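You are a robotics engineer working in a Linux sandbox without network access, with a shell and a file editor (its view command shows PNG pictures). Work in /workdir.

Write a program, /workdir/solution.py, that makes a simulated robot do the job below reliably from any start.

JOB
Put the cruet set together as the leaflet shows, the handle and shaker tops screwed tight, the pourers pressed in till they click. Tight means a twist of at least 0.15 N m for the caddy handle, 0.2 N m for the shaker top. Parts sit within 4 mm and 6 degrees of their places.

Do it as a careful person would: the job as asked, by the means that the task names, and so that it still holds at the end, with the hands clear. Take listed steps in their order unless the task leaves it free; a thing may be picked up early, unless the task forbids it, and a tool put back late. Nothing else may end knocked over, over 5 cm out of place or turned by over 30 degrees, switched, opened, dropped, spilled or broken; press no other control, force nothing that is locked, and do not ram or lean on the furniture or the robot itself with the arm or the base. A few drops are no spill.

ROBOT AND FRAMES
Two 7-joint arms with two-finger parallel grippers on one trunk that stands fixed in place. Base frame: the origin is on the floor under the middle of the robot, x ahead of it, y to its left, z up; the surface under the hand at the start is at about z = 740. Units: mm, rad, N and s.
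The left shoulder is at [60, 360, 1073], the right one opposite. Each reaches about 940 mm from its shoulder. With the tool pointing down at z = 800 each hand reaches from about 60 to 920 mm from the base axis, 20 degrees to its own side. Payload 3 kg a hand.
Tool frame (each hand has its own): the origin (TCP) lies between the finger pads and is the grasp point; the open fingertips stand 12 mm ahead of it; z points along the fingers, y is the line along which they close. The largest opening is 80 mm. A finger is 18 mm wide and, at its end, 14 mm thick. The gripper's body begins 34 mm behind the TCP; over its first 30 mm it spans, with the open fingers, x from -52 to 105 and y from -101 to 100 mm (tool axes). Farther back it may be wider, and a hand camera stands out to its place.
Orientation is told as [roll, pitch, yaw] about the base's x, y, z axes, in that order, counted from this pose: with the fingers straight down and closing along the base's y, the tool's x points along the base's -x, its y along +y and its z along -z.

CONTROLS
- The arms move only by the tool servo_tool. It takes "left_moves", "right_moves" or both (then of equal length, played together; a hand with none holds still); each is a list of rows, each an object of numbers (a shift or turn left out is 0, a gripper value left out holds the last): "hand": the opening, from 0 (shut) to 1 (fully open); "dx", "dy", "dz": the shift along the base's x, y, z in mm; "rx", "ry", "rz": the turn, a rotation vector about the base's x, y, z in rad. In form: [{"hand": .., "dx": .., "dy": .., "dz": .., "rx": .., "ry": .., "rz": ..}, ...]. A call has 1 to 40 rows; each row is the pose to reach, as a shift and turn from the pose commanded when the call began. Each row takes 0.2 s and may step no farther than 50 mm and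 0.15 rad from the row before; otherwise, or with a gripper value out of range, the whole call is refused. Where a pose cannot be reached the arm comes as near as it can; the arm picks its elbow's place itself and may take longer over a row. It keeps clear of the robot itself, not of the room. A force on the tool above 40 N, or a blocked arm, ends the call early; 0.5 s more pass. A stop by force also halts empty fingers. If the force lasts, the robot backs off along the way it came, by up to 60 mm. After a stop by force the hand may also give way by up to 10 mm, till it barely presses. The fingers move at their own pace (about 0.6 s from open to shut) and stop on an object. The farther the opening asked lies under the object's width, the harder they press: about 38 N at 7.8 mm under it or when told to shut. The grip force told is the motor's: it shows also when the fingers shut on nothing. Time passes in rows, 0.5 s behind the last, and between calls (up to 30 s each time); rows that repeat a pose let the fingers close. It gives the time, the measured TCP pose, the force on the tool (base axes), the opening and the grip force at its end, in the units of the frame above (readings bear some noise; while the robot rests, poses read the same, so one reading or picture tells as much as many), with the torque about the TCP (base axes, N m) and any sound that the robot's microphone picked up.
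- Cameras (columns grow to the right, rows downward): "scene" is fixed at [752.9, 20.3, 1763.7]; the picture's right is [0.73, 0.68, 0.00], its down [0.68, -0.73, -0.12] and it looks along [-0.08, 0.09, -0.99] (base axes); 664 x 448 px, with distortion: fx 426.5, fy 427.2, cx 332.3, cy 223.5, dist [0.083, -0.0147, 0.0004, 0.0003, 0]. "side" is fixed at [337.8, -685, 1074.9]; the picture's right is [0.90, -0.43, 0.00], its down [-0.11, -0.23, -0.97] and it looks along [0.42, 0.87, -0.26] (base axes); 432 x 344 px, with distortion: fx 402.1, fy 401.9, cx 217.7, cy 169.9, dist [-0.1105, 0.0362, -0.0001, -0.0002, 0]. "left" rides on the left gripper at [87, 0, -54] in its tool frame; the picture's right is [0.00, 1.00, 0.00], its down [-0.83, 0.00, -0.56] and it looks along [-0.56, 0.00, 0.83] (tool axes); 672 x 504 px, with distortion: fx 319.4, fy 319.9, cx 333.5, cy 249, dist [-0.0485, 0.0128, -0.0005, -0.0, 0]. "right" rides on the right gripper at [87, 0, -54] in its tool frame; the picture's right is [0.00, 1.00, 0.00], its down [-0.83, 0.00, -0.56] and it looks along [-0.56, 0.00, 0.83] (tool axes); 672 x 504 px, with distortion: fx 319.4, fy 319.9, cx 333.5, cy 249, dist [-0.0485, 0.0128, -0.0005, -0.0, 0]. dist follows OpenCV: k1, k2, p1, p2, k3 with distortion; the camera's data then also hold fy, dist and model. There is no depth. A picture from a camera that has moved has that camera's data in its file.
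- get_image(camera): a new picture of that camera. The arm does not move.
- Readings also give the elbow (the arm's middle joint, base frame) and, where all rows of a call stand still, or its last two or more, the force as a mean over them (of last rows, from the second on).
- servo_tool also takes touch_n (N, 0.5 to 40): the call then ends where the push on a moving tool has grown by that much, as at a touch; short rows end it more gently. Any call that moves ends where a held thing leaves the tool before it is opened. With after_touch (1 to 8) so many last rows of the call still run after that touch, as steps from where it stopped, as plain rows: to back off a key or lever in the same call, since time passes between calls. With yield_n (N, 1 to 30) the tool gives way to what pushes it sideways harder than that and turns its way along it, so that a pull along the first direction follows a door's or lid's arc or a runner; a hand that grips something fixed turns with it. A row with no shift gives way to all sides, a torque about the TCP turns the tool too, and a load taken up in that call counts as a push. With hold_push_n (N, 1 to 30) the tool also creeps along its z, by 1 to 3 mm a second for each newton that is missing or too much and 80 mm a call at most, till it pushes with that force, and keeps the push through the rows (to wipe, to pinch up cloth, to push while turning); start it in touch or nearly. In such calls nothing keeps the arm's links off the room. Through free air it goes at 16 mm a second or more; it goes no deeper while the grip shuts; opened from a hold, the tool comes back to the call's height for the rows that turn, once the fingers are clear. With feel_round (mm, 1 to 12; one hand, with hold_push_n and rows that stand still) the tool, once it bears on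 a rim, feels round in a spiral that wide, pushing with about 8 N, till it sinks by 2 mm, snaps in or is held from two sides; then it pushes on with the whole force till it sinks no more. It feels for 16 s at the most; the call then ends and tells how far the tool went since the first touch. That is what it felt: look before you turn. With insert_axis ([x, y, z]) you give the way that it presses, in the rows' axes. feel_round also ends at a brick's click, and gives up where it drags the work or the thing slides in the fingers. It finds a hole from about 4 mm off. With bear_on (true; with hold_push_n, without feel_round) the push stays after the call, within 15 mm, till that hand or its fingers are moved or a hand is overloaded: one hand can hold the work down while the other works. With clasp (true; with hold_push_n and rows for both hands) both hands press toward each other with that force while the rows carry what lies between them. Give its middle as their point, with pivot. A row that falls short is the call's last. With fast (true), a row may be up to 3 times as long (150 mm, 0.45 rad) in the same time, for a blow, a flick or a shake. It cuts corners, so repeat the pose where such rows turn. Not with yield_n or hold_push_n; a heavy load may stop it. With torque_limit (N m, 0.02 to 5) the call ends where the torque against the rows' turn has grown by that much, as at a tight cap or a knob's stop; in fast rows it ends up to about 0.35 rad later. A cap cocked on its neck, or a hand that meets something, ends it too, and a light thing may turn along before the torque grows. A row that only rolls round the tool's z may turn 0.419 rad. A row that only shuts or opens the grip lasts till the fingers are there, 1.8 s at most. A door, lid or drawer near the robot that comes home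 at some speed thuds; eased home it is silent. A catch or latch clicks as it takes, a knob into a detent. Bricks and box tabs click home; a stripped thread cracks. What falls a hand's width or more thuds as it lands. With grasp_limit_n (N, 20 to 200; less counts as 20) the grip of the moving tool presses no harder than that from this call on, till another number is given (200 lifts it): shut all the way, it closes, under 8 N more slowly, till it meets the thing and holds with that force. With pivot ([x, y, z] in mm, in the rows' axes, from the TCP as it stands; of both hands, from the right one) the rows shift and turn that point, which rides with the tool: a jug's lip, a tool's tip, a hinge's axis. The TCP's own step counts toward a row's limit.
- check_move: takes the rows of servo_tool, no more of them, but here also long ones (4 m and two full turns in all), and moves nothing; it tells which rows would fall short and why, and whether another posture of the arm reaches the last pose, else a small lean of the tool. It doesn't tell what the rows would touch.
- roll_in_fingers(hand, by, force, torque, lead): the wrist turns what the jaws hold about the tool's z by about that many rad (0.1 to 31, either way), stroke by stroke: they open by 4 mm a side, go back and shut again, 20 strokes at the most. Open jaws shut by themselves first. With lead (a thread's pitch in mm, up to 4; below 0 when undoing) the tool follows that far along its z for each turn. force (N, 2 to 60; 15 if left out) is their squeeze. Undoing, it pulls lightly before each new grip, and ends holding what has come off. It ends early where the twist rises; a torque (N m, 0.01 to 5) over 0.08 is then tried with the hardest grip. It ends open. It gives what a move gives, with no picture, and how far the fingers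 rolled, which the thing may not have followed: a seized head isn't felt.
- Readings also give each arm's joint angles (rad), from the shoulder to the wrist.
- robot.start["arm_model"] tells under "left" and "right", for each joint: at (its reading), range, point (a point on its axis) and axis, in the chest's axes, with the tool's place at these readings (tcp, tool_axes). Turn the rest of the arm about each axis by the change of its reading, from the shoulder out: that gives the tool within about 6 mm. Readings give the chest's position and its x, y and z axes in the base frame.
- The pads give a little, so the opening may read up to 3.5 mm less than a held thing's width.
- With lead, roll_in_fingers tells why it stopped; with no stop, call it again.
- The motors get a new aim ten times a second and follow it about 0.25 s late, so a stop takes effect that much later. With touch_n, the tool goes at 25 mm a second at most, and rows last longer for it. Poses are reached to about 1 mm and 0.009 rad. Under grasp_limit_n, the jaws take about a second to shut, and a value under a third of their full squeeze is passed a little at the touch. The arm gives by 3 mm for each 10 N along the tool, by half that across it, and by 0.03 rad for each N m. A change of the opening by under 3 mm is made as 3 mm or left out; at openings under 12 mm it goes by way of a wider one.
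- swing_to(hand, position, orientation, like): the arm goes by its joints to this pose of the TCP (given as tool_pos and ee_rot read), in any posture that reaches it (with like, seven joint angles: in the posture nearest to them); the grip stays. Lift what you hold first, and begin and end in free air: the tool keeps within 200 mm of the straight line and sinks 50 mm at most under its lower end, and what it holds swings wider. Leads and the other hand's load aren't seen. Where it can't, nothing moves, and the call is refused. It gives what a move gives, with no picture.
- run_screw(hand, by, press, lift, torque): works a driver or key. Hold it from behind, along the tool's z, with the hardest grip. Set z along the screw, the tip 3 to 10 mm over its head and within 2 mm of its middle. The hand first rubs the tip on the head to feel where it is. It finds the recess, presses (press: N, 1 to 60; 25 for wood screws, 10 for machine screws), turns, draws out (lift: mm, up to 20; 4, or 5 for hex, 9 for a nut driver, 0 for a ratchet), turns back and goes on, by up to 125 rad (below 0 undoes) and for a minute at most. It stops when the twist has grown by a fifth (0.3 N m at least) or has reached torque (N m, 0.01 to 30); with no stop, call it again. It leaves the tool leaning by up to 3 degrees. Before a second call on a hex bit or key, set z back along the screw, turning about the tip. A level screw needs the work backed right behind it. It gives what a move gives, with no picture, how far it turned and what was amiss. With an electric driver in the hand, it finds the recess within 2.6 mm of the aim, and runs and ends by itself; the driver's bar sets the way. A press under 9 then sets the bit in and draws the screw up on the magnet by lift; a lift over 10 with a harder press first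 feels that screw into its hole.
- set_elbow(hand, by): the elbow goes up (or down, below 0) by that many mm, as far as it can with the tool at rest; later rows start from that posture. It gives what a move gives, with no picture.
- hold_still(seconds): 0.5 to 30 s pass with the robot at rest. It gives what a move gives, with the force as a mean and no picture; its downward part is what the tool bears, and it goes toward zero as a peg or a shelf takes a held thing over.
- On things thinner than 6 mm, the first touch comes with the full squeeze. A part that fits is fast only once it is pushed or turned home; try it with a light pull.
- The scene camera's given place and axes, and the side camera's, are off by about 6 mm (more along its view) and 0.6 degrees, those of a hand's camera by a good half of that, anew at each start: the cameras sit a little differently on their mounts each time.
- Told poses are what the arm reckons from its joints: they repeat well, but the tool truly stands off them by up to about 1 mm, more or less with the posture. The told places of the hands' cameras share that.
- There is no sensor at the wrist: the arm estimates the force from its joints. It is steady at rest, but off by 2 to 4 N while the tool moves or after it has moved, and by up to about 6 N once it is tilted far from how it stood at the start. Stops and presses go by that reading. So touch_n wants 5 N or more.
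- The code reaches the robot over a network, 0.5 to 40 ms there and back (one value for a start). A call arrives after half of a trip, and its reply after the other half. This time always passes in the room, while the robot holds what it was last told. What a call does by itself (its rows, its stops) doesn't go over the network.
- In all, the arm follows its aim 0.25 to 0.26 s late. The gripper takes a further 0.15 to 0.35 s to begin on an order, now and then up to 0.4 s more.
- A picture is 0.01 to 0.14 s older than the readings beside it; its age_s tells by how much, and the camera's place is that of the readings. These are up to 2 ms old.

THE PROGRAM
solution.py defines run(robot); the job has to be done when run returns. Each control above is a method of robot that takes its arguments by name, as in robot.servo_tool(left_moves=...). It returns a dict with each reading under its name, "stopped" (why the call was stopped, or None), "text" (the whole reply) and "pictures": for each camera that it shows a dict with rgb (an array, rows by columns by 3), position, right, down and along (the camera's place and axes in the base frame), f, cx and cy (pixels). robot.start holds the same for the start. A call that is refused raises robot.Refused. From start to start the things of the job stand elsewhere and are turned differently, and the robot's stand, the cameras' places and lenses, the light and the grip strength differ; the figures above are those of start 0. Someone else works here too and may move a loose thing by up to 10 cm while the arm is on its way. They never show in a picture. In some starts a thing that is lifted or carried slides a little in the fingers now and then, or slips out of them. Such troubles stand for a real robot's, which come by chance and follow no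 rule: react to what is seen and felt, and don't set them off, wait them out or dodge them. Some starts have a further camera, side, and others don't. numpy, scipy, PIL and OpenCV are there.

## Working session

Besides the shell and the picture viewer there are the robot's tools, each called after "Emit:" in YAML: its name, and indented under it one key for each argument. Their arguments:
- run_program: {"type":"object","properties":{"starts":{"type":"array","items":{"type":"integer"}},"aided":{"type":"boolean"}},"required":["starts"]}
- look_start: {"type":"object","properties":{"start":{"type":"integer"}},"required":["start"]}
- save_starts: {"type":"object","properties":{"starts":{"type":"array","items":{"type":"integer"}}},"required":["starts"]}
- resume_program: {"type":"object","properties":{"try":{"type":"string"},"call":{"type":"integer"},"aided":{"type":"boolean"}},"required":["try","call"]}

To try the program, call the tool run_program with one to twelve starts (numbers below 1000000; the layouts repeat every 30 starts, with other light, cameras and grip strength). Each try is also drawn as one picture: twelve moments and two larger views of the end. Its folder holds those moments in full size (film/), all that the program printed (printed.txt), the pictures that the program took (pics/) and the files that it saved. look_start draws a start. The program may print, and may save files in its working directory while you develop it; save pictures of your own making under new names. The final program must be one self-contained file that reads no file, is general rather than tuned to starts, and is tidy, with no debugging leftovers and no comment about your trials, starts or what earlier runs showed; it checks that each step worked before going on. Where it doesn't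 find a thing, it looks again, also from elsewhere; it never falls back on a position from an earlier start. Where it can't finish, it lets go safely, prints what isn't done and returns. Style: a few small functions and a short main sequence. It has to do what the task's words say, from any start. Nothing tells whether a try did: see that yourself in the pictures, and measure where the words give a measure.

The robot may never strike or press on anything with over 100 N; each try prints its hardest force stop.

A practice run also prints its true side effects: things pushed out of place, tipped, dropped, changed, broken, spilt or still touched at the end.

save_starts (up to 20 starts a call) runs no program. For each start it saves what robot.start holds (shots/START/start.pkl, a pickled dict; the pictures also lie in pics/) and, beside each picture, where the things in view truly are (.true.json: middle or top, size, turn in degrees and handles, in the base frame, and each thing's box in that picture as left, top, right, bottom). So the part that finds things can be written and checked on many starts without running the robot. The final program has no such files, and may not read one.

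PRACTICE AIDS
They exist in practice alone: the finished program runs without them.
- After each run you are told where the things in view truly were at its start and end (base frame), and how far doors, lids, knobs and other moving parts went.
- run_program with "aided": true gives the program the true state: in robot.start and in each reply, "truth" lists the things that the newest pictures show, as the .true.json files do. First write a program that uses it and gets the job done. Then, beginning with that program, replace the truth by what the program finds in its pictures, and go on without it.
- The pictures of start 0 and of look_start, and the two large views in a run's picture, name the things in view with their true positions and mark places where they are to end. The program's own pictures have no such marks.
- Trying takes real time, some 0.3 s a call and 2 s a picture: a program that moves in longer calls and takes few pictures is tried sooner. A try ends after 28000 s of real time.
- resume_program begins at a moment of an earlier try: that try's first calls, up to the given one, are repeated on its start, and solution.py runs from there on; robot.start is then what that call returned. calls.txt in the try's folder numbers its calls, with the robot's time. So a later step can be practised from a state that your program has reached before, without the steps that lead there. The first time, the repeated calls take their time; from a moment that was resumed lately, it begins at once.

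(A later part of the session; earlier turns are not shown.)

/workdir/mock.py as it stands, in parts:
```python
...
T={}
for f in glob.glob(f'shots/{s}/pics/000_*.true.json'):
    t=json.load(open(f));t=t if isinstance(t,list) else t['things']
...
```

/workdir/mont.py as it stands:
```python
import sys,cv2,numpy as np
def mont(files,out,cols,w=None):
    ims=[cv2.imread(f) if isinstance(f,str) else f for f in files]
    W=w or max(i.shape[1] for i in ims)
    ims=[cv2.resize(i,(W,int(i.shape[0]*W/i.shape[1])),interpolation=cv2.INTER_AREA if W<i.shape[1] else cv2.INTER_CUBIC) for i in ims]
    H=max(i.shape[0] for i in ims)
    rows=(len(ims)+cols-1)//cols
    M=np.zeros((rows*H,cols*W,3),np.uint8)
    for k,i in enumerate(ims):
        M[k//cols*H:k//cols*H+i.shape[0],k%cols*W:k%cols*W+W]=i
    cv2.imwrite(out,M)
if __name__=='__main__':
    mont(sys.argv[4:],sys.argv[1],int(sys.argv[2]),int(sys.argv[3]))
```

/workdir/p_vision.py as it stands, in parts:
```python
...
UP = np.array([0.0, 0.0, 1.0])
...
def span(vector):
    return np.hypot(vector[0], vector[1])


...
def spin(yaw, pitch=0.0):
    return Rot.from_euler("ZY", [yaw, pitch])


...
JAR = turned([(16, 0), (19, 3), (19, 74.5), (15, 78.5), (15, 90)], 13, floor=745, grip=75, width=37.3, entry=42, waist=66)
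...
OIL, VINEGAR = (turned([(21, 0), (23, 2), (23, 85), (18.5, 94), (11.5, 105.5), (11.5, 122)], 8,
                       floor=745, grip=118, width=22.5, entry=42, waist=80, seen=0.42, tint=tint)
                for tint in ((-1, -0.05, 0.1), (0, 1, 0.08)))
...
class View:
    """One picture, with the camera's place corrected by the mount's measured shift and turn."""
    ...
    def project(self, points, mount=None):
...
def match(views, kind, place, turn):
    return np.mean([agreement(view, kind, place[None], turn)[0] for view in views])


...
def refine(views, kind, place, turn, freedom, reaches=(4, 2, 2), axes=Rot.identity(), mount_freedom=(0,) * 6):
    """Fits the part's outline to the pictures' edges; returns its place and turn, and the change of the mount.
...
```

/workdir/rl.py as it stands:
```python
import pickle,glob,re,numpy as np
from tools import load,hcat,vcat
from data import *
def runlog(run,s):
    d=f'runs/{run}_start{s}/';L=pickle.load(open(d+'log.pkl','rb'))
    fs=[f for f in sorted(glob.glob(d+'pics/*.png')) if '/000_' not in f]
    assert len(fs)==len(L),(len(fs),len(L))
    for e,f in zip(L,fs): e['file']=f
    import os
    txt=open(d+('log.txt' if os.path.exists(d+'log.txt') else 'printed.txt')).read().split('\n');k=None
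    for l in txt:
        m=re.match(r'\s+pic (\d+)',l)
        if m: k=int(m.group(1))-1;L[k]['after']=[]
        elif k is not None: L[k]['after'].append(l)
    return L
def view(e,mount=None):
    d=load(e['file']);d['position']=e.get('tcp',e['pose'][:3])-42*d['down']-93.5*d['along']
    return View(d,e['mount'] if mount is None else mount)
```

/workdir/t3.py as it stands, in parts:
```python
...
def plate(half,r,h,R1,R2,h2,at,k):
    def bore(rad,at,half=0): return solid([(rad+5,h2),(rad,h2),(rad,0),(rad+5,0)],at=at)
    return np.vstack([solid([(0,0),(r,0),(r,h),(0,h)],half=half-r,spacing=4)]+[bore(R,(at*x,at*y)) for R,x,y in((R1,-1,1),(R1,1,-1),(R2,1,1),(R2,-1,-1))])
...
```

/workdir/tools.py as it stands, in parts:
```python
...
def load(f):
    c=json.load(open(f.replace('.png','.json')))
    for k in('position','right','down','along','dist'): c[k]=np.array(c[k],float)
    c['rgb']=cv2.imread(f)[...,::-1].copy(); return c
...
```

```bash
cd /workdir; grep -n "stroke" runs/021_start9/log.txt | head -30 | cut -c1-160; grep -n "stroke" runs/021_start12/log.txt | sed -n '14,60p' | cut -c1-160
```

```text
166:   stroke 263.5 9 3.0 0.35 [435.3  101.7  909.4    0.01   0.01  -1.5 ] [ 1.9 -0.6  3.8] [ 0.36 -0.16  0.  ]
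170:   stroke 278.5 9 3.0 0.35 [436.4 101.8 904.7   0.    0.   -1.5] [-1.2  0.1 12.9] [ 0.29 -0.18 -0.1 ]
174:   stroke 293.9 9 3.0 0.35 [436.5 101.7 905.8  -0.    0.   -1.5] [ 0.6 -0.5  8.5] [ 0.21  0.   -0.08]
178:   stroke 303.1 9 0.0 0.35 [436.5  102.8  906.     0.    -0.     1.51] [-0.4 -1.5  1.8] [ 0.14 -0.04 -0.02]
182:   stroke 312.2 9 3.0 0.35 [436.1 102.2 905.4  -0.   -0.   -1.5] [-1.9  1.2  7.5] [ 0.04 -0.04 -0.06]
186:   stroke 321.6 9 0.0 0.35 [436.  102.4 906.    0.    0.    1.5] [-2.7 -3.1  3.6] [ 0.31 -0.11 -0.1 ]
190:   stroke 325.7 9 0.0 0.35 [435.8 102.4 905.9   0.    0.    1.5] [-2.  -3.5  3.4] [ 0.32 -0.1  -0.09]
194:   stroke 329.7 9 0.0 0.35 [435.8 102.4 906.    0.    0.    1.5] [-1.9 -3.4  3.4] [ 0.32 -0.08 -0.08]
198:   stroke 333.8 9 0.0 0.35 [435.7 102.5 905.9   0.    0.    1.5] [-1.4 -3.   3.5] [ 0.29 -0.05 -0.11]
202:   stroke 337.9 9 0.0 0.35 [435.5 102.5 905.9  -0.    0.    1.5] [-1.7 -3.3  3.8] [ 0.28 -0.09 -0.09]
206:   stroke 341.7 9 0.0 0.35 [435.4 102.5 905.8  -0.    0.    1.5] [-1.7 -3.4  3.6] [ 0.3  -0.08 -0.1 ]
210:   stroke 345.6 9 0.0 0.35 [435.2 102.5 905.9  -0.    0.    1.5] [-1.6 -3.4  3.7] [ 0.29 -0.07 -0.13]
214:   stroke 349.5 9 0.0 0.35 [435.1 102.5 905.8  -0.    0.    1.5] [-1.9 -3.2  3.5] [ 0.27 -0.1  -0.11]
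218:   stroke 353.6 9 0.0 0.35 [435.  102.5 905.8  -0.    0.    1.5] [-1.7 -3.2  3.5] [ 0.28 -0.09 -0.15]
222:   stroke 363.6 9 3.0 0.35 [435.9  103.   905.3   -0.    -0.01  -1.5 ] [0.  3.8 7. ] [0.11 0.01 0.02]
226:   stroke 379.0 9 3.0 0.35 [436.4 102.4 905.8   0.    0.   -1.5] [-2.5  1.9  9.8] [ 0.43  0.05 -0.15]
230:   stroke 389.3 9 0.0 0.35 [435.9  101.1  905.4   -0.    -0.     1.49] [-1.6 -1.2  0.3] [ 0.17  0.03 -0.11]
234:   stroke 399.4 9 3.0 0.35 [435.9  101.2  905.9   -0.01   0.    -1.5 ] [-2.2  0.   9.4] [ 0.28  0.05 -0.05]
238:   stroke 415.3 9 3.0 0.35 [436.5  102.   905.4   -0.     0.01  -1.5 ] [-0.1  3.   6.9] [ 0.14  0.05 -0.12]
242:   stroke 425.8 9 0.0 0.35 [436.7  102.   905.8    0.     0.     1.49] [-2.7  0.5  2.3] [-0.01 -0.05 -0.05]
246:   stroke 430.8 9 0.0 0.35 [436.6  100.6  906.2    0.     0.     1.49] [-1.7 -1.8  2.7] [ 0.16  0.07 -0.09]
250:   stroke 434.8 9 0.0 0.35 [436.4  100.9  905.7    0.     0.     1.49] [-1.5 -1.1  2.2] [ 0.14  0.06 -0.06]
254:   stroke 438.9 9 0.0 0.35 [436.2  101.   905.6    0.     0.     1.49] [-0.4 -0.7  2. ] [ 0.12  0.07 -0.08]
258:   stroke 443.0 9 0.0 0.35 [436.1  101.   905.6   -0.     0.     1.49] [-0.3 -0.7  1.9] [ 0.09  0.05 -0.07]
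262:   stroke 446.9 9 0.0 0.35 [435.9  101.   905.5   -0.     0.     1.49] [-0.2 -0.6  1.9] [ 0.09  0.07 -0.06]
266:   stroke 455.8 9 3.0 0.35 [437.6  100.9  905.1   -0.01  -0.    -1.5 ] [-0.8 -1.4  8.9] [ 0.35  0.09 -0.11]
270:   stroke 465.9 9 0.0 0.35 [437.6  99.8 905.2   0.   -0.    1.5] [-2.5 -1.1  1.7] [ 0.26  0.04 -0.16]
274:   stroke 469.6 9 0.0 0.35 [437.5 100.  906.3   0.   -0.    1.5] [-3.6 -1.1  1.3] [ 0.21 -0.09 -0.12]
278:   stroke 479.4 9 2.99 0.35 [440.4  99.5 905.4  -0.   -0.   -1.5] [ 1.4 -1.1  7.7] [ 0.27  0.02 -0.11]
282:   stroke 494.9 9 3.0 0.35 [440.3  98.6 904.9  -0.    0.   -1.5] [-4.1  0.4  9.6] [ 0.22 -0.09 -0.07]
220:   stroke 454.3 9 0.07 0.35 [490.4  138.2  906.2   -0.01   0.01   1.43] [ 0.5  0.3 -0.5] [0.29 0.46 0.12]
225:   stroke 460.2 12 0.06 0.3 [490.8  139.   906.3   -0.     0.     1.44] [ 0.   1.6 -2.7] [0.04 0.07 0.15]
230:   stroke 465.9 12 0.11 0.3 [491.5  140.   904.7   -0.    -0.     1.39] [ 1.9  1.  -2. ] [-0.08  0.17  0.1 ]
234:   stroke 471.6 12 0.49 0.9 [492.3  139.9  905.3   -0.     0.     1.01] [-4.9  3.7 14.7] [-0.27 -0.15  0.6 ]
238:   stroke 480.5 12 0.49 0.9 [493.5  140.   904.1   -0.     0.     1.01] [-5.6  2.3 11.2] [0.25 0.16 0.45]
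360:   stroke 697.4 9 1.1 0.35 [548.5  146.9  853.2    0.     0.    -0.43] [-1.2 -0.6 10.4] [-0.18  0.    0.06]
364:   stroke 707.3 9 1.1 0.35 [549.3  146.8  850.7    0.    -0.    -0.43] [-0.8 -0.6  7.6] [-0.31  0.07 -0.03]
368:   stroke 716.7 9 1.1 0.35 [549.8  147.2  851.5    0.     0.    -0.43] [-2.8 -3.6  7.8] [-0.15  0.08 -0.01]
372:   stroke 726.1 9 1.1 0.35 [549.6  147.1  849.     0.     0.01  -0.44] [-2.2 -1.8  5.6] [-0.09 -0.01  0.06]
376:   stroke 736.6 9 1.1 0.35 [549.9  146.   851.3    0.    -0.    -0.44] [-2.3 -0.1  8. ] [-0.17 -0.07  0.05]
380:   stroke 748.1 9 1.1 0.35 [549.9  146.9  850.2    0.     0.    -0.44] [-2.  -0.5  9.4] [-0.19 -0.05  0.05]
384:   stroke 757.1 9 1.1 0.35 [549.7  147.3  851.     0.    -0.01  -0.44] [-2.  -1.9  8.8] [-0.07 -0.07  0.  ]
388:   stroke 767.1 9 1.09 0.35 [550.5  146.8  850.6    0.    -0.    -0.43] [-1.  -0.7  8. ] [-0.16 -0.06  0.04]
392:   stroke 776.5 9 1.09 0.35 [550.4  146.8  851.3    0.     0.    -0.44] [-2.  -1.5  9. ] [-0.13  0.07  0.18]
397:   stroke 785.8 25 0.25 0.3 [551.1  147.3  844.8   -0.    -0.01   0.41] [-0.7 -0.3  2. ] [-0.04  0.01  0.12]
402:   stroke 792.8 25 0.24 0.3 [551.8  147.7  846.4    0.    -0.     0.42] [-2.7 -2.   3.5] [ 0.06 -0.09  0.  ]
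406:   stroke 800.9 25 0.5 0.9 [551.7  147.8  846.    -0.    -0.     0.17] [-1.6 -3.  21.6] [-0.24  0.02  0.13]
434:   stroke 829.4 25 0.28 0.3 [551.4  148.3  846.3    0.01  -0.     0.38] [-0.7  0.6  0.2] [-0.12  0.06  0.05]
439:   stroke 838.0 25 0.2 0.3 [551.2  148.4  846.3   -0.    -0.01   0.46] [-1.7 -1.1  0.8] [0.15 0.   0.08]
443:   stroke 846.0 25 0.49 0.9 [551.8  148.1  842.6    0.01  -0.     0.16] [-3.2 -2.7 21.3] [-0.15  0.14  0.3 ]
447:   stroke 855.2 25 0.49 0.9 [550.9  148.1  846.2    0.     0.     0.16] [-6.7 -5.4 25.8] [-0.14  0.07  0.17]
475:   stroke 881.9 25 0.06 0.3 [551.7  149.1  846.3    0.    -0.01   0.6 ] [-1.1 -0.1  0.6] [-0.05 -0.05  0.1 ]
480:   stroke 888.5 25 0.08 0.3 [551.9  149.   850.2    0.    -0.     0.57] [-0.4 -0.6 -0.9] [0.05 0.01 0.14]
484:   stroke 896.6 25 0.49 0.9 [552.4  148.4  846.     0.    -0.     0.16] [-2.8 -4.2 23.1] [-0.13 -0.05  0.14]
512:   stroke 924.7 25 0.12 0.3 [551.9  149.   846.2    0.    -0.01   0.53] [-0.7 -1.1  3.3] [ 0.   -0.01  0.07]
517:   stroke 932.1 25 0.04 0.3 [551.8  149.3  848.5    0.    -0.     0.62] [-1.3 -1.1  0.2] [ 0.13 -0.03  0.11]
521:   stroke 939.5 25 0.49 0.9 [552.3  148.8  846.1    0.     0.     0.16] [-3.9 -4.2 25. ] [-0.3  -0.24  0.22]
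549:   stroke 968.7 25 0.34 0.3 [551.6  149.   843.     0.     0.     0.31] [-2.   0.   1.5] [-0.06 -0.04  0.11]
553:   stroke 977.2 25 0.49 0.3 [552.3  149.2  846.2    0.    -0.01   0.17] [-4.1 -5.4 25.1] [ 0.02 -0.02  0.25]
581:   stroke 1006.4 25 0.1 0.3 [551.9  149.8  846.4    0.01  -0.01   0.56] [-0.2  0.1  0.8] [-0.21  0.08  0.22]
586:   stroke 1014.6 25 0.33 0.3 [552.4  149.5  846.     0.    -0.01   0.33] [-1.  -0.4  1.4] [-0.05  0.04 -0.01]
590:   stroke 1022.9 25 0.49 0.9 [553.2  149.4  846.2    0.     0.     0.16] [-2.5 -2.3 20.3] [-0.24 -0.18  0.27]
618:   stroke 1053.6 25 0.38 0.3 [552.8  149.9  841.     0.01  -0.01   0.29] [ 0.7 -0.4  2. ] [-0.06  0.19  0.02]
623:   stroke 1061.4 25 0.16 0.3 [551.7  149.4  851.3   -0.    -0.01   0.5 ] [-1.4 -1.1  2.1] [-0.07  0.1   0.08]
627:   stroke 1068.6 25 0.49 0.9 [553.2  149.6  846.7    0.01  -0.01   0.17] [-5.  -4.  22.5] [-0.13 -0.05  0.23]
655:   stroke 1097.0 25 0.27 0.3 [552.4  150.3  846.7   -0.     0.     0.39] [-2.3 -0.7  2.7] [-0.08  0.    0.1 ]
660:   stroke 1105.2 25 0.23 0.3 [552.4  149.6  845.2    0.    -0.01   0.44] [ 0.8 -0.1  1.3] [-0.11  0.24  0.05]
664:   stroke 1113.2 25 0.49 0.9 [553.1  149.9  844.6    0.    -0.01   0.17] [-3.2 -3.4 20.2] [-0.16 -0.07  0.25]
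692:   stroke 1142.0 25 0.27 0.3 [552.6  149.9  845.2    0.    -0.     0.39] [-1.5 -0.8  0.6] [-0.06 -0.07  0.  ]
697:   stroke 1150.4 25 0.36 0.3 [553.7  150.1  846.3    0.01  -0.     0.3 ] [-2.1 -2.8  2.5] [0.09 0.01 0.05]
701:   stroke 1158.7 25 0.49 0.9 [553.1  150.5  846.8    0.     0.     0.17] [-1.9 -3.7 19.2] [-0.16 -0.04  0.13]
729:   stroke 1186.6 25 0.05 0.3 [551.8  150.9  848.2   -0.01   0.     0.61] [-1.5 -1.5  1.8] [-0.04 -0.04  0.02]
734:   stroke 1194.7 25 0.29 0.3 [553.5  150.1  850.     0.    -0.     0.38] [-0.3 -1.7  1.9] [-0.04  0.08  0.08]
738:   stroke 1202.8 25 0.49 0.9 [553.6  150.4  846.6    0.01  -0.     0.17] [-1.8 -2.8 21.3] [-0.13 -0.11  0.13]
766:   stroke 1230.7 25 0.15 0.3 [552.2  151.4  846.3   -0.    -0.     0.52] [-2.2 -2.3  5.7] [ 0.05 -0.15  0.05]
771:   stroke 1239.5 25 0.26 0.3 [553.   151.2  849.6    0.    -0.     0.41] [-0.3  0.9 -0.3] [-0.03  0.05  0.  ]
775:   stroke 1247.5 25 0.49 0.9 [553.7  149.6  841.9    0.02  -0.     0.18] [-0.9 -4.4 20.2] [ 0.34 -0.17  0.49]
```

```bash
cd /workdir; cat e12.py; cat runs/022_start9/printed.txt | cut -c1-250 | head -60; python3 - <<'E'
import pickle,numpy as np
st=pickle.load(open('shots/9/start.pkl','rb'))
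for a in ('left','right'):
    m=st['arm_model'][a];print(a,m if not isinstance(m,dict) else {k:(v if k!='joints' else '') for k,v in m.items()})
    for j in (m['joints'] if isinstance(m,dict) and 'joints' in m else []): print(j)
E
```

```text
def run(robot):
    arm = Arm(robot, 'left')
    rows = [{"rz": -float(a)} for a in [0] * 4 + list(np.linspace(0, .5, 5)[1:])]
    r = robot.servo_tool(left_moves=rows, hold_push_n=9, torque_limit=.35)
    print(r['text'])
    r = robot.servo_tool(left_moves=rows[3:], hold_push_n=9, torque_limit=.35)
    print(r['text'][:400])
    r = robot.servo_tool(left_moves=rows, hold_push_n=9, torque_limit=.35)
    print(r['text'][:400])
time: 325.7
left_tool_pos: [435.9, 102.4, 906.1]
left_ee_rot: [0.002, 0.003, 1.501]
left_ft_force: [-2.0, -3.5, 3.4]
left_moment: [0.31, -0.1, -0.08]
left_gripper_width: 28.5
left_finger_force: 29.7
left_joint angles: [1.197, 0.017, -0.595, 2.543, 0.024, 0.585, 2.082]
left_elbow: [129.8, 308.2, 1387.9]
left hand out of reach, approached as far as the arm can: row 1 (row 1: joint 7 at its end (1 is at the shoulder); short by 0.0 mm and 0.0 rad)
right_tool_pos: [400.2, -419.8, 1050.3]
right_ee_rot: [0.005, -0.002, 0.0]
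right_ft_force: [0.2, -3.3, 0.5]
right_moment: [0.27, 0.0, -0.03]
right_gripper_width: 80.0
right_finger_force: 0.1
right_joint angles: [-0.845, -0.757, 0.625, 2.693, 0.464, 1.147, -0.565]
right_elbow: [-15.9, -201.8, 1349.0]
left joints allow a turn about the tool's z of: [5.585, 0.0]
chest position: [-0.0, -0.1, 1073.1]
chest axes: [[1.0, 0.0, 0.0], [0.0, 1.0, 0.0], [0.0, 0.0, 1.0]]
time: 326.4
left_tool_pos: [435.9, 102.4, 906.1]
left_ee_rot: [0.002, 0.003, 1.501]
left_ft_force: [-1.9, -3.3, 3.4]
left_moment: [0.32, -0.11, -0.08]
left_gripper_width: 28.5
left_finger_force: 30.0
left_joint angles: [1.197, 0.017, -0.595, 2.543, 0.024, 0.585, 2.084]
left_elbow: [129.8, 308.2, 1387.9]
left hand out of reach, approached as far as the arm can: row 1 (row 1: joint 7 at its end (1 i
time: 327.1
left_tool_pos: [435.9, 102.4, 906.1]
left_ee_rot: [0.002, 0.003, 1.501]
left_ft_force: [-2.0, -3.5, 3.4]
left_moment: [0.33, -0.09, -0.08]
left_gripper_width: 28.5
left_finger_force: 30.0
left_joint angles: [1.197, 0.017, -0.595, 2.543, 0.024, 0.585, 2.084]
left_elbow: [129.8, 308.2, 1387.9]
left hand out of reach, approached as far as the arm can: row 1 (row 1: joint 7 at its end (1 i
left {'at': [-0.81943, -0.30945, 0.01117, 2.56563, 0.00454, 0.88628, -0.81105], 'range': [[-2.86234, 2.86234], [-1.72788, 1.72788], [-2.86234, 2.86234], [0.10472, 3.03687], [-2.86234, 2.86234], [-0.57596, 3.12414], [-3.64774, 2.07694]], 'point': [[60.0, 360.0, 0.0], [60.0, 360.0, 0.0], [-5.7, 289.7, 301.0], [48.6, 346.5, 326.1], [289.5, 599.7, 146.9], [289.5, 599.7, 146.9], [350.0, 663.5, 39.8]], 'axis': [[0.0, 0.0, -1.0], [-0.7307, 0.6827, 0.0], [0.2079, 0.2225, -0.9525], [-0.7234, 0.6904, 0.0034], [-0.533, -0.5615, 0.633], [-0.7254, 0.6884, -0.0001], [0.0006, 0.0008, 1.0]], 'slides': [False, False, False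, False, False, False, False], 'tcp': [350.0, 663.4, -60.2], 'tool_axes': [[-1.0, -0.0005, 0.0006], [-0.0005, 1.0, -0.0008], [-0.0006, -0.0008, -1.0]]}
right {'at': [0.20577, 0.10123, 0.10245, 2.12948, -0.01379, 0.91124, 0.31486], 'range': [[-2.86234, 2.86234], [-1.72788, 1.72788], [-2.86234, 2.86234], [0.10472, 3.03687], [-2.86234, 2.86234], [-0.57596, 3.12414], [-3.64774, 2.07694]], 'point': [[60.0, -360.0, 0.0], [60.0, -360.0, 0.0], [91.2, -353.5, 314.4], [169.5, -328.6, 306.1], [506.4, -219.7, 136.1], [506.4, -219.7, 136.1], [590.1, -192.4, 29.1]], 'axis': [[0.0, 0.0, 1.0], [-0.2042, 0.9789, 0.0], [0.0989, 0.0206, 0.9949], [-0.3027, 0.953, 0.0103], [0.7514, 0.2453, -0.6126], [-0.3108, 0.9505, -0.0006], [0.0005, -0.0005, -1.0]], 'slides': [False, False, False, False, False, False, False], 'tcp': [590.1, -192.4, -70.9], 'tool_axes': [[-1.0, -0.0012, -0.0004], [-0.0012, 1.0, -0.0005], [0.0005, -0.0005, -1.0]]}
```

```bash
cd /workdir; for s in 1 2 8 9 10 12 13 15 18 19; do echo "== $s: $(grep '^ caddy' runs/021_start$s/log.txt | sed 's/.*\] \[//; s/\]//' | awk '{printf "%d ",$3}')"; grep "stroke\|=====" runs/021_start$s/log.txt | sed -n '/===== handle/,/===== first/p' | awk '/stroke/{printf "%s(%s) ",$4,$3}'; echo; done
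```

```text
== 1: -44 -44 -44 -46 -46 -46 -46 -46 -46 -46 -46 -46 -46 -46 -46 -46 -46 -46 -46 -46 
3.0(9) 3.0(9) 3.0(9) 2.99(9) 3.0(9) 3.0(9) 3.0(9) 2.99(9) 3.0(9) 2.99(9) 2.99(9) 3.0(9) 1.74(9) 0.03(9) 0.02(9) 0.04(12) 0.04(12) 0.48(12) 0.48(12) 
== 2: -44 -43 -43 -41 -41 -41 -41 -41 -41 -41 -41 -41 -41 -41 -41 -41 -41 -41 -41 -41 
3.0(9) 3.0(9) 3.0(9) 3.0(9) 3.0(9) 3.0(9) 3.0(9) 2.99(9) 3.0(9) 3.0(9) 2.99(9) 3.0(9) 1.71(9) 3.0(9) 0.12(12) 0.07(12) 0.49(12) 0.48(12) 
== 8: -44 -44 -44 -52 -52 -52 -52 -52 -52 -52 -52 -52 -52 -52 -52 -52 -52 -52 -52 -52 
3.0(9) 3.0(9) 3.0(9) 2.99(9) 3.0(9) 3.0(9) 3.0(9) 3.0(9) 3.01(9) 3.0(9) 3.0(9) 3.0(9) 1.97(9) 0.19(9) 0.19(12) 0.19(12) 0.49(12) 0.48(12) 
== 9: -44 -44 -44 -52 -57 -57 -57 -57 -57 -57 -56 -56 -57 -57 -57 -57 -57 -57 -57 -57 -57 
3.0(9) 3.0(9) 3.0(9) 0.0(9) 3.0(9) 0.0(9) 0.0(9) 0.0(9) 0.0(9) 0.0(9) 0.0(9) 0.0(9) 0.0(9) 0.0(9) 3.0(9) 3.0(9) 0.0(9) 3.0(9) 3.0(9) 0.0(9) 0.0(9) 0.0(9) 0.0(9) 0.0(9) 0.0(9) 3.0(9) 0.0(9) 0.0(9) 2.99(9) 3.0(9) 0.5(12) 0.5(12) 0.0(12) 0.49(12) 0.5(12) 0.0(12) 0.5(12) 0.5(12) 0.0(12) 0.0(12) 0.0(12) 0.0(12) 0.0(12) 0.0(12) 0.5(12) 0.5(12) 0.5(12) 0.21(12) 0.03(12) 0.49(12) 0.48(12) 
== 10: -48 -48 -48 -40 -39 -39 -39 -39 -39 -39 -39 -39 -39 -39 -39 -39 -39 -39 -39 -39 -39 -39 
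3.0(9) 3.0(9) 3.0(9) 3.0(9) 2.99(9) 3.0(9) 2.99(9) 2.99(9) 3.0(9) 3.0(9) 3.0(9) 3.0(9) 2.29(9) 0.02(9) 0.2(12) 0.09(12) 0.49(12) 0.49(12) 
== 12: -45 -45 -45 -39 -39 -39 -39 -39 -39 -39 -38 -38 -38 -38 -38 -38 -38 -38 -38 -39 
3.0(9) 3.0(9) 2.99(9) 3.0(9) 3.0(9) 3.0(9) 3.0(9) 2.99(9) 3.01(9) 3.0(9) 3.0(9) 3.0(9) 2.02(9) 0.07(9) 0.06(12) 0.11(12) 0.49(12) 0.49(12) 
== 13: -45 -45 -45 -65 -65 -65 -65 -65 -65 -64 -64 -65 -65 -65 -65 -65 -65 -65 -65 -65 
2.99(9) 3.0(9) 3.0(9) 3.0(9) 3.0(9) 3.0(9) 3.0(9) 3.0(9) 2.99(9) 3.0(9) 3.0(9) 3.0(9) 1.77(9) 0.13(9) 0.43(9) 0.05(12) 0.02(12) 0.49(12) 0.49(12) 
== 15: -45 -45 -45 -69 -68 -68 -68 -68 -68 -68 -68 -68 -68 -68 -68 -68 -68 -69 -69 -69 -69 
3.0(9) 3.0(9) 3.0(9) 3.0(9) 3.0(9) 3.0(9) 3.0(9) 3.0(9) 3.0(9) 3.0(9) 3.0(9) 3.0(9) 2.94(9) 0.13(12) 0.08(12) 0.5(12) 0.48(12) 
== 18: -44 -44 -44 -60 -60 -60 -60 -60 -60 -60 -60 -60 -60 -63 -62 -62 -62 -61 -61 -61 
2.99(9) 3.0(9) 2.99(9) 3.0(9) 3.0(9) 3.0(9) 3.0(9) 3.0(9) 2.99(9) 3.0(9) 3.0(9) 3.0(9) 1.6(9) 0.1(9) 0.05(9) 0.03(12) 0.09(12) 0.49(12) 0.49(12) 
== 19: -44 -44 -44 -53 -53 -53 -53 -53 -53 -53 -51 -50 -49 -49 -48 -47 -46 -46 -46 
3.0(9) 3.0(9) 2.99(9) 3.0(9) 3.0(9) 3.0(9) 3.0(9) 3.0(9) 3.0(9) 3.0(9) 3.0(9) 3.0(9) 2.05(9) 0.14(9) 0.22(12) 0.21(12) 0.49(12) 0.49(12) 
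```

```bash
cd /workdir; cat t12.py; python3 t12.py 021 15 1 2 | cut -c1-900
```

```text
from rl import *
import sys
run=sys.argv[1]
for s in sys.argv[2:]:
    L=runlog(run,s);cur=None;out=''
    for e in L:
        if cur and e['truth']:
            nm,host=('caddy handle','caddy base') if cur=='handle' else ('shaker top','shaker jar')
            T=[t for t in e['truth'] if t['name']==nm and t['centre'][2]>830]
            p=[q for q in e['parts'] if q[0]==cur][0][1]
            if T:
                t=min(T,key=lambda t:span(np.array(t['centre'])-p));H=[h for h in e['truth'] if h['name']==host and span(np.array(h['centre'])-t['centre'])<5]
                if H:
                    rel=t['yaw']-H[0]['yaw']
                    if prev is None: tot=0
                    else: tot+=(prev[0]-rel+60)%360-60
                    if prev is None or rel!=prev[0] or pend: out+=f" {pend}{tot:.0f}({0 if prev is None else (prev[1]-H[0]['yaw']+180)%360-180:.0f})"
                    prev=(rel,H[0]['yaw']);pend=''
        for l in e['after']:
            if l.startswith('====='):
                n=' '.join(l.split()[1:-1]);cur=n if n[:3] in('top','han') else None;prev=None;pend=''
                if cur: out+=f'\n{s} {cur[:18]}:'
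            if 'stroke' in l: pend=f'[{l.split()[2]}N {np.degrees(float(l.split()[3])):.0f}]'
    print(out,end='')

15 handle: 0(0) [9N 172]171(1) [9N 172]343(0) [9N 172]516(-1) [9N 172]687(1) [9N 172]860(-1) [9N 172]1032(0) [9N 172]1204(0) [9N 172]1376(0) [9N 172]1547(0) [9N 172]1719(0) [9N 172]1891(0) [9N 172]2063(0) [9N 168]2167(14) [12N 7]2167(0) [12N 5]2168(-3) [12N 29]2168(5) [12N 28]2169(7)
15 top of the first j: 0(0) [9N 62]63(0) [9N 63]123(4) [9N 62]183(2) [9N 63]245(1) [9N 64]307(1) [9N 21]331(-2) [9N 63]392(2) [9N 62]453(1) [9N 63]516(1) [9N 62]530(48) [25N 2]531(0) [25N 2]534(-2) [25N 28]542(15) [25N 29]542(29)
15 top of the second : 0(0) 171(77)
15 top of the second : 0(0) -18(77) [9N 62]40(5) [9N 64]100(3) [9N 63]158(5) [9N 53]208(3) [9N 63]270(1) [9N 62]332(1) [9N 63]393(2) [9N 63]455(1) [9N 62]502(15) [25N 29]506(17) [25N 5]510(-2) [25N 17]517(2) [25N 28]518(18) [25N 28]519(19)
1 handle: 0(0) [9N 172]171(0) [9N 172]343(0) [9N 172]515(0) [9N 171]687(0) [9N 172]859(0) [9N 172]1030(0) [9N 172]1204(-1) [9N 171]1374(1) [9N 172]1546(0) [9N 171]1719(-1) [9N 171]1891(0) [9N 172]2061(1) [9N 100]2167(-5) [9N 2]2168(-2) [9N 1]2168(-1) [12N 2]2170(-2) [12N 2]2171(-2) [12N 28]2173(4) [12N 28]2174(9)
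1 top of the first j: 0(0) [9N 63]62(1) [9N 63]122(3) [9N 63]184(1) [9N 63]246(1) [9N 64]308(1) [9N 63]370(1) [9N 63]432(1) [9N 63]494(1) [9N 62]529(28) [25N 13]541(1) [25N 1]541(0) [25N 29]540(21) [25N 28]541(24)
1 top of the second : 0(0) 184(93) [9N 63]244(3) [9N 63]304(2) [9N 62]365(2) [9N 63]422(6) [9N 62]482(3) [9N 63]543(2) [9N 63]604(2) [9N 63]665(3) [9N 63]704(24) [25N 13]711(2) [25N 9]719(-1) [25N 28]725(22) [25N 28]724(22)
2 handle: 0(0) [9N 172]173(0) [9N 172]345(0) [9N 172]517(0) [9N 172]690(0) [9N 172]861(0) [9N 172]1033(0) [9N 172]1205(0) [9N 171]1377(0) [9N 172]1548(0) [9N 172]1721(0) [9N 171]1893(-1) [9N 172]2066(0) [9N 98]2166(-2) [9N 172]2166(1) [12N 7]2176(-5) [12N 4]2180(-6) [12N 28]2189(5) [12N 28]2190(5)
2 top of the first j: 0(0) [9N 63]60(2) [9N 63]123(1) [9N 63]185(1) [9N 63]248(0) [9N 63]306(5) [9N 63]369(0) [9N 63]432(0) [9N 63]494(1) [9N 63]528(29) [25N 18]539(6) [25N 16]539(12) [25N 28]539(23) [25N 28]539(22)
2 top of the second : 0(0) 181(78) [9N 63]237(6) [9N 63]297(3) [9N 63]356(4) [9N 64]415(4) [9N 63]475(3) [9N 63]536(2) [9N 62]591(9) [9N 62]650(3) [9N 63]699(14) [25N 22]718(3) [25N 10]720(4) [25N 28]720(25) [25N 29]720(21)
```

```bash
cd /workdir; grep -v "pic \|search" runs/021_start17/log.txt | sed -n '/===== gallery/,$p' | cut -c1-220 | head -48
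```

```text
===== gallery plate 132.6
 caddy 0.9 [470.86  57.18 740.  ] [  0.     0.   -45.34]
     T base err [-0.14  0.18  0.  ] true [471.0, 57.0, 774.0] yaw 45.0 tilt 0
     T gallery plate err [-0.12 -0.28 -0.27] true [660.0, 340.0, 759.0] yaw -90.0 tilt 0
 sighted gallery plate 6 0.92 [659.69 339.84 754.92] [-0. -0.  1.]
 sighted pourer of the oil bottle 6 0.43 [767.87 309.76 747.  ] [0. 0. 1.]
 sighted pourer of the vinegar bottle 6 0.38 [768.06 384.99 747.  ] [0. 0. 1.]
     T gallery plate err [-0.33 -0.17 -0.08] true [660.0, 340.0, 759.0] yaw -90.0 tilt 0
   measure gallery plate 0.92 [659.48 339.75 755.06] [-0.21 -0.09  0.13] [ 0.1   0.24 -0.11]
     T gallery plate err [-0.52 -0.27  0.06] true [660.0, 340.0, 759.0] yaw -90.0 tilt 0
   measure gallery plate 0.73 [659.91 339.86 755.57] [0.43 0.11 0.51] [-0.21  0.27  0.09]
     T gallery plate err [-0.08 -0.15  0.57] true [660.0, 340.0, 759.0] yaw -90.0 tilt 0
   measure gallery plate 0.59 [660.   339.96 755.65] [0.09 0.1  0.08] [-0.08 -0.06  0.02]
     T gallery plate err [ 0.01 -0.04  0.65] true [660.0, 340.0, 759.0] yaw -90.0 tilt 0
 grasp gallery plate 183.7 [660.3  340.   760.9   -0.    -0.     2.36] 65.1 37.5
 carry gallery plate 183.7 [780 780 780 780 780 780 780 780 780 780 780 780 780 780 802 820 820 820 820] [470.69  57.23   0.    -0.     0.    -0.01]
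DROP gallery plate [611.2  266.7  780.3   -0.     0.     0.87]
TROUBLE the gallery plate slipped in the fingers
===== gallery plate 197.9
 caddy 0.9 [470.74  57.33 740.  ] [  0.     0.   -45.35]
   seat gallery plate 0.11 [ 0.12  0.29 -3.4 ] [ -0.11   0.85 -45.94] False False
     T base err [-0.26  0.33  0.  ] true [471.0, 57.0, 774.0] yaw 45.0 tilt 0
     T gallery plate err [-0.06  0.5  55.85] true [611.0, 266.0, 759.0] yaw -175.0 tilt 1
 sighted gallery plate 130 0.91 [611.22 266.22 755.12] [ 0.   -0.01  1.  ]
     T gallery plate err [0.23 0.16 0.12] true [611.0, 266.0, 759.0] yaw -175.0 tilt 1
   measure gallery plate 0.92 [611.47 266.17 755.07] [ 0.24 -0.05 -0.06] [0.13 0.11 0.01]
     T gallery plate err [0.48 0.1  0.07] true [611.0, 266.0, 759.0] yaw -175.0 tilt 1
   measure gallery plate 0.71 [611.43 266.12 755.49] [-0.04 -0.05  0.42] [-0.08 -0.03 -0.03]
     T gallery plate err [0.44 0.06 0.49] true [611.0, 266.0, 759.0] yaw -175.0 tilt 1
   stop 231.1 [612.1  265.8  765.5    0.01  -0.01   0.86] [-0.7  2.2  2.6] stopped in row 2 (left hand): the force on the tool changed by as much as was asked; the commanded pose now lies on the row's line, as far along 
   miss [612.1  265.8  765.5    0.01  -0.01   0.86] [611.43 266.04 760.49   0.01  -0.01   0.86] he tool's z of: [5.411, -0.524]
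chest position: [-0.1, -0.2, 1073.1]
chest axes: [[1.0, 0.0, 0.0], [0.0, 1.0, 0.0002], [0.0, -0.0002, 1.0]]
stopped in row 2 (left hand): the force on the tool changed by as much as was asked; the commanded pose now lies on the row's line, as far along as the tool got
TROUBLE the left hand met something
===== gallery plate 233.6
 caddy 0.89 [470.8   57.44 740.  ] [  0.     0.   -45.42]
   seat gallery plate 0.11 [ 0.64  0.38 -4.13] [ -0.24   0.91 -45.78] False False
     T base err [-0.2   0.44  0.  ] true [471.0, 57.0, 774.0] yaw 45.0 tilt 0
     T gallery plate err [0.44 0.06 0.49] true [611.0, 266.0, 759.0] yaw -175.0 tilt 1
 sighted gallery plate 130 0.91 [611.14 266.16 755.05] [ 0.   -0.02  1.  ]
     T gallery plate err [0.14 0.09 0.05] true [611.0, 266.0, 759.0] yaw -175.0 tilt 1
   measure gallery plate 0.92 [610.9  266.06 755.11] [-0.23 -0.1   0.06] [ 0.12  0.04 -0.06]
     T gallery plate err [-0.09 -0.01  0.11] true [611.0, 266.0, 759.0] yaw -175.0 tilt 1
   measure gallery plate 0.71 [611.23 265.84 755.67] [ 0.32 -0.21  0.55] [-0.14  0.05 -0.03]
     T gallery plate err [ 0.24 -0.22  0.67] true [611.0, 266.0, 759.0] yaw -175.0 tilt 1
   stop 264.4 [610.3  264.8  765.8    0.02  -0.01   0.87] [-2.   1.4  1.4] stopped in row 2 (left hand): the force on the tool changed by as much as was asked; the commanded pose now lies on the row's line, as far along 
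   miss [610.3  264.8  765.8    0.02  -0.01   0.87] [611.23 265.77 760.67   0.01  -0.01   0.87]  about the tool's z of: [5.411, -0.524]
```

View /workdir/runs/021_start17/film.png

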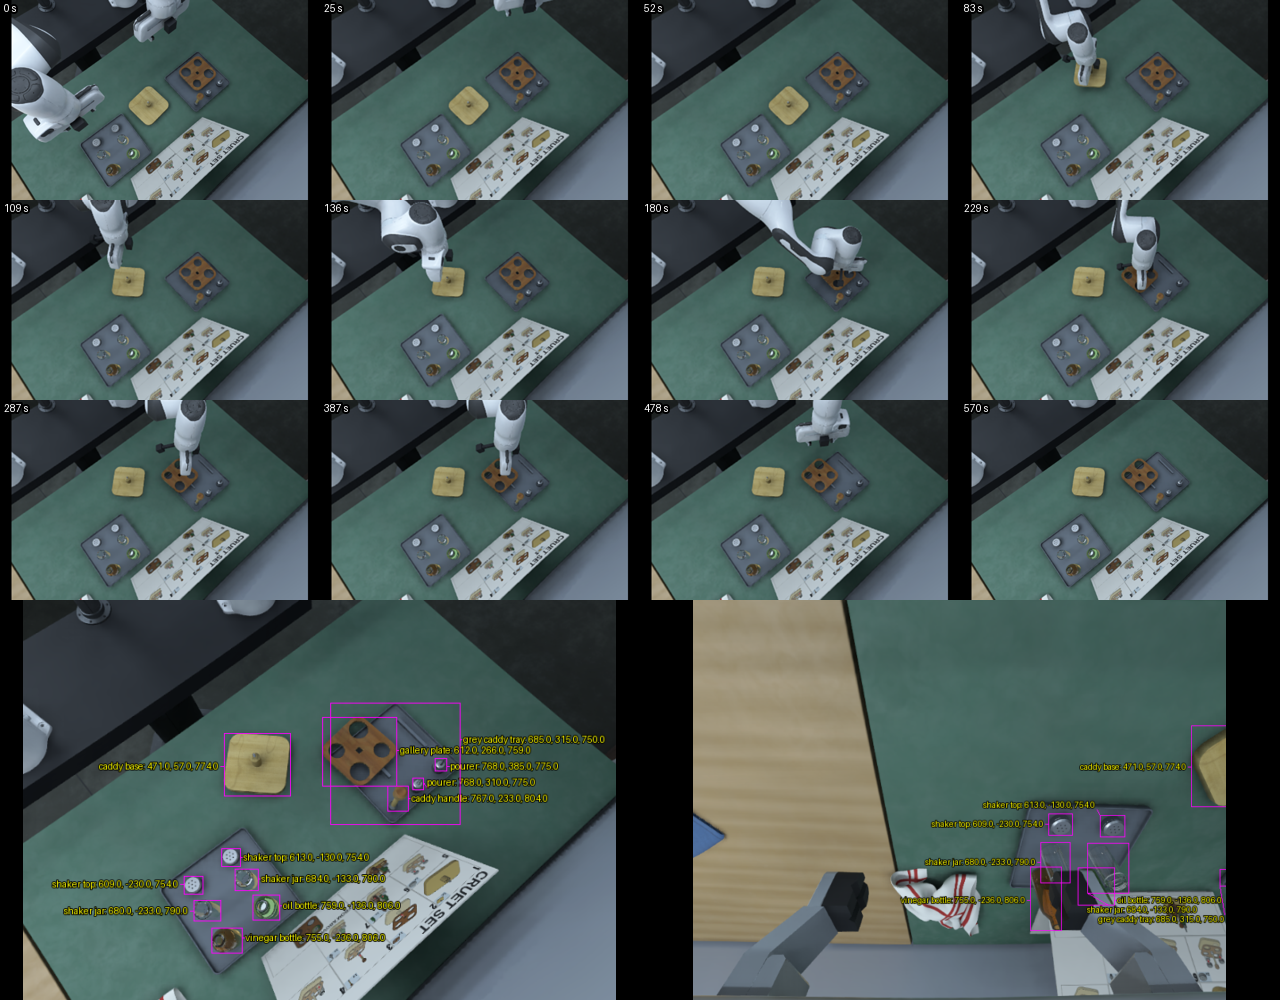

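```bash
cd /workdir; ls shots | tr '\n' ' '; cat > t16.py <<'E'
import glob,json,numpy as np,cv2,pickle
from PIL import Image
from tools import load
import p_vision as V
tiles=[]
for s in range(30):
    T={}
    for f in glob.glob(f'shots/{s}/pics/000_*.true.json'):
        t=json.load(open(f));t=t if isinstance(t,list) else t['things']
        for x in t: T[(x['name'],tuple(np.round(np.array(x['centre'])/20)))]=x
    T=list(T.values())
    tops=[t['centre'] for t in T if t['name']=='shaker top'];plate=[t['centre'] for t in T if t['name']=='gallery plate'][0]
    base=[t['centre'] for t in T if t['name']=='caddy base'][0]
    tops.sort(key=lambda p:abs(p[1]-base[1]))
    spot=np.array([min(p[0] for p in tops)-180,(tops[0][1]+plate[1]-25)/2,740])
    d=load(f'shots/{s}/pics/000_scene.png');v=V.View(d)
    xs,ys=np.meshgrid(np.arange(250,-200,-3.0),np.arange(450,-450,-3.0),indexing='ij')
    P=np.dstack([spot[0]+xs,spot[1]+ys,np.full(xs.shape,740.)])
    im=cv2.remap(d['rgb'],v.project(P).astype(np.float32),None,cv2.INTER_LINEAR)
    im=np.clip(im*(110/np.median(im)),0,255).astype(np.uint8)
    for sd in (1,-1): cv2.circle(im,(int((450-230*sd)/3),int(260/3)),int(75/3),(255,0,0),1)
    cv2.circle(im,(150,83),32,(0,0,255),1);cv2.putText(im,f'{s} {spot[0]:.0f},{spot[1]:.0f}',(3,12),0,.4,(255,255,0),1)
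    tiles.append(im)
Image.fromarray(np.vstack([np.hstack(tiles[k:k+5]) for k in range(0,30,5)])).save('v/spare.png')
E
python3 t16.py
```

```text
0 1 10 11 12 13 14 15 16 17 18 19 2 20 21 22 23 24 25 26 27 28 29 3 4 5 6 7 8 9 
```

View /workdir/v/spare.png

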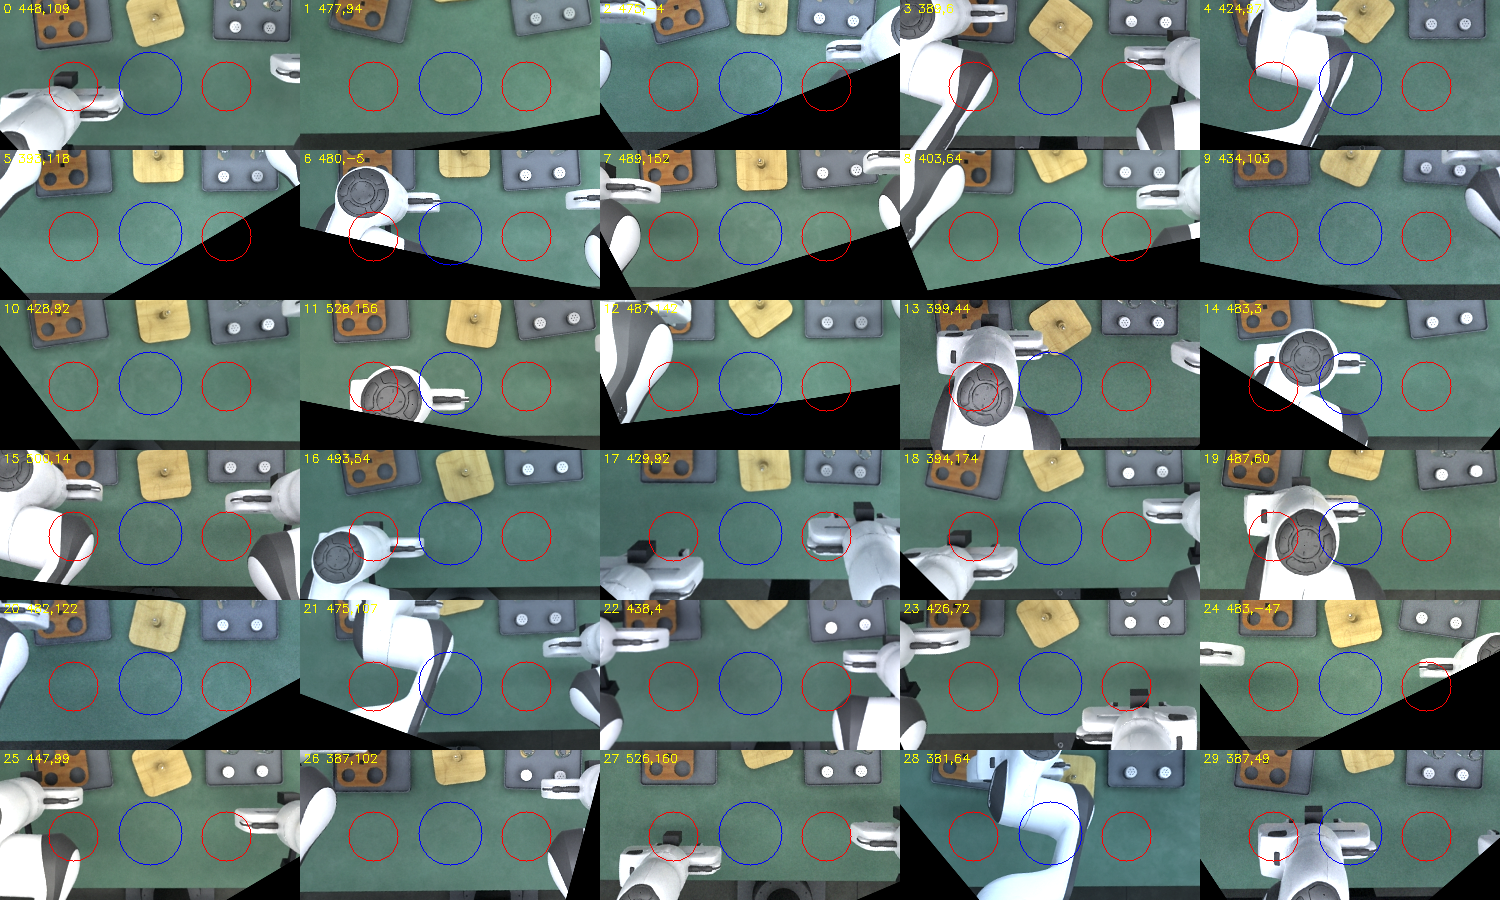

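```bash
cd /workdir; cat data.py | head -20; cat > t17.py <<'E'
from rl import *
import re
from multiprocessing import Pool
def go(s):
    L=runlog('021',s);out=[]
    for k,e in enumerate(L):
        for l in e['after']:
            m=re.match(r'\s+seat ((?:first|second) jar|oil bottle|vinegar bottle) (\S+) \[(.*?)\] \[(.*?)\] True',l)
            if not m: continue
            name=m.group(1);kind=JAR if 'jar' in name else OIL;tn='shaker jar' if 'jar' in name else name
            p=[q for q in e['parts'] if q[0]==name][0][1]
            T=[t for x in (L[k-1],e) for t in x['truth'] if t['name']==tn and span(np.array(t['centre'])-p)<15]
            if not T: continue
            t=np.array(T[-1]['centre'],float);t[2]=756
            vs=[view(L[k-1]),view(e)];row=[kind is JAR]
            for tilt,reaches in ((.02,(6,3,2,2)),(0,(6,3,2,2)),(0,(4,2,2))):
                pl,tu,_=refine(vs,kind,t+[.7,-.7,0],spin(0),(1.5,1.5,0,tilt,tilt,0),reaches)
                row+=list((pl+tu.apply(UP)*kind.height-t)[:2])
            out.append(row)
    return out
R=np.array(sum(Pool(6).map(go,[1,2,8,9,10,12,13,15,18,19]),[]))
for j in (1,0):
    r=R[R[:,0]==j]
    for c in range(3):
        e=r[:,1+2*c:3+2*c];print('jar' if j else 'bottle',c,len(e),e.mean(0).round(2),e.std(0).round(2),np.sort(np.hypot(*e.T))[-4:].round(2))
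E
python3 t17.py
```

```text
import json,glob,numpy as np,cv2,pickle,os
from tools import load,hcat,vcat
from p_vision import *
np.set_printoptions(precision=2,suppress=True,linewidth=200)
KINDS={'caddy base':BASE,'gallery plate':PLATE,'caddy handle':HANDLE,'shaker jar':JAR,'shaker top':TOP,'oil bottle':OIL,'vinegar bottle':VINEGAR,'pourer':POURER}
HEIGHT={'caddy base':68,'gallery plate':8,'caddy handle':118,'shaker jar':90,'shaker top':18,'oil bottle':122,'vinegar bottle':122,'pourer':56}
def survey(s,run='014'):
    d=f'runs/{run}_start{s}/';log=json.load(open(d+'log.json'))
    fs=[f for f in sorted(glob.glob(d+'pics/*.png')) if '/000_' not in f]
    assert len(fs)==len(log),(len(fs),len(log))
    for e,f in zip(log,fs): e['file']=f
    return log
def things(truth,name):
    return [(np.array(t['centre'])-[0,0,HEIGHT[name]/2],spin(np.radians(t['yaw'])),t) for t in truth if t['name']==name]
def draw(v,kind,p,r,size=None,sc=4,gain=1.4,pad=12):
    pts,n=v.outline(kind,p,r);uv=v.project(p+r.apply(pts))
    lo=np.maximum(uv.min(0)-pad,0).astype(int);hi=np.minimum(uv.max(0)+pad,v.rgb.shape[1::-1]).astype(int)
    if size: sc=size/max(hi-lo)
    im=np.clip(v.data['rgb'][lo[1]:hi[1],lo[0]:hi[0],::-1]*gain,0,255).astype(np.uint8)
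    im=cv2.resize(im,None,fx=sc,fy=sc,interpolation=cv2.INTER_CUBIC)
jar 0 39 [ 0.47 -0.13] [0.56 0.67] [1.74 1.84 1.9  2.06]
jar 1 39 [ 0.39 -0.15] [0.62 0.61] [1.77 1.85 1.87 2.04]
jar 2 39 [ 0.49 -0.28] [0.49 0.54] [1.58 1.78 1.84 1.99]
bottle 0 28 [ 0.28 -0.01] [0.79 0.64] [1.78 1.87 1.9  2.25]
bottle 1 28 [ 0.24 -0.08] [0.66 0.68] [1.45 1.71 1.75 2.41]
bottle 2 28 [ 0.2  -0.09] [0.6  0.67] [1.13 1.68 1.74 2.29]
```

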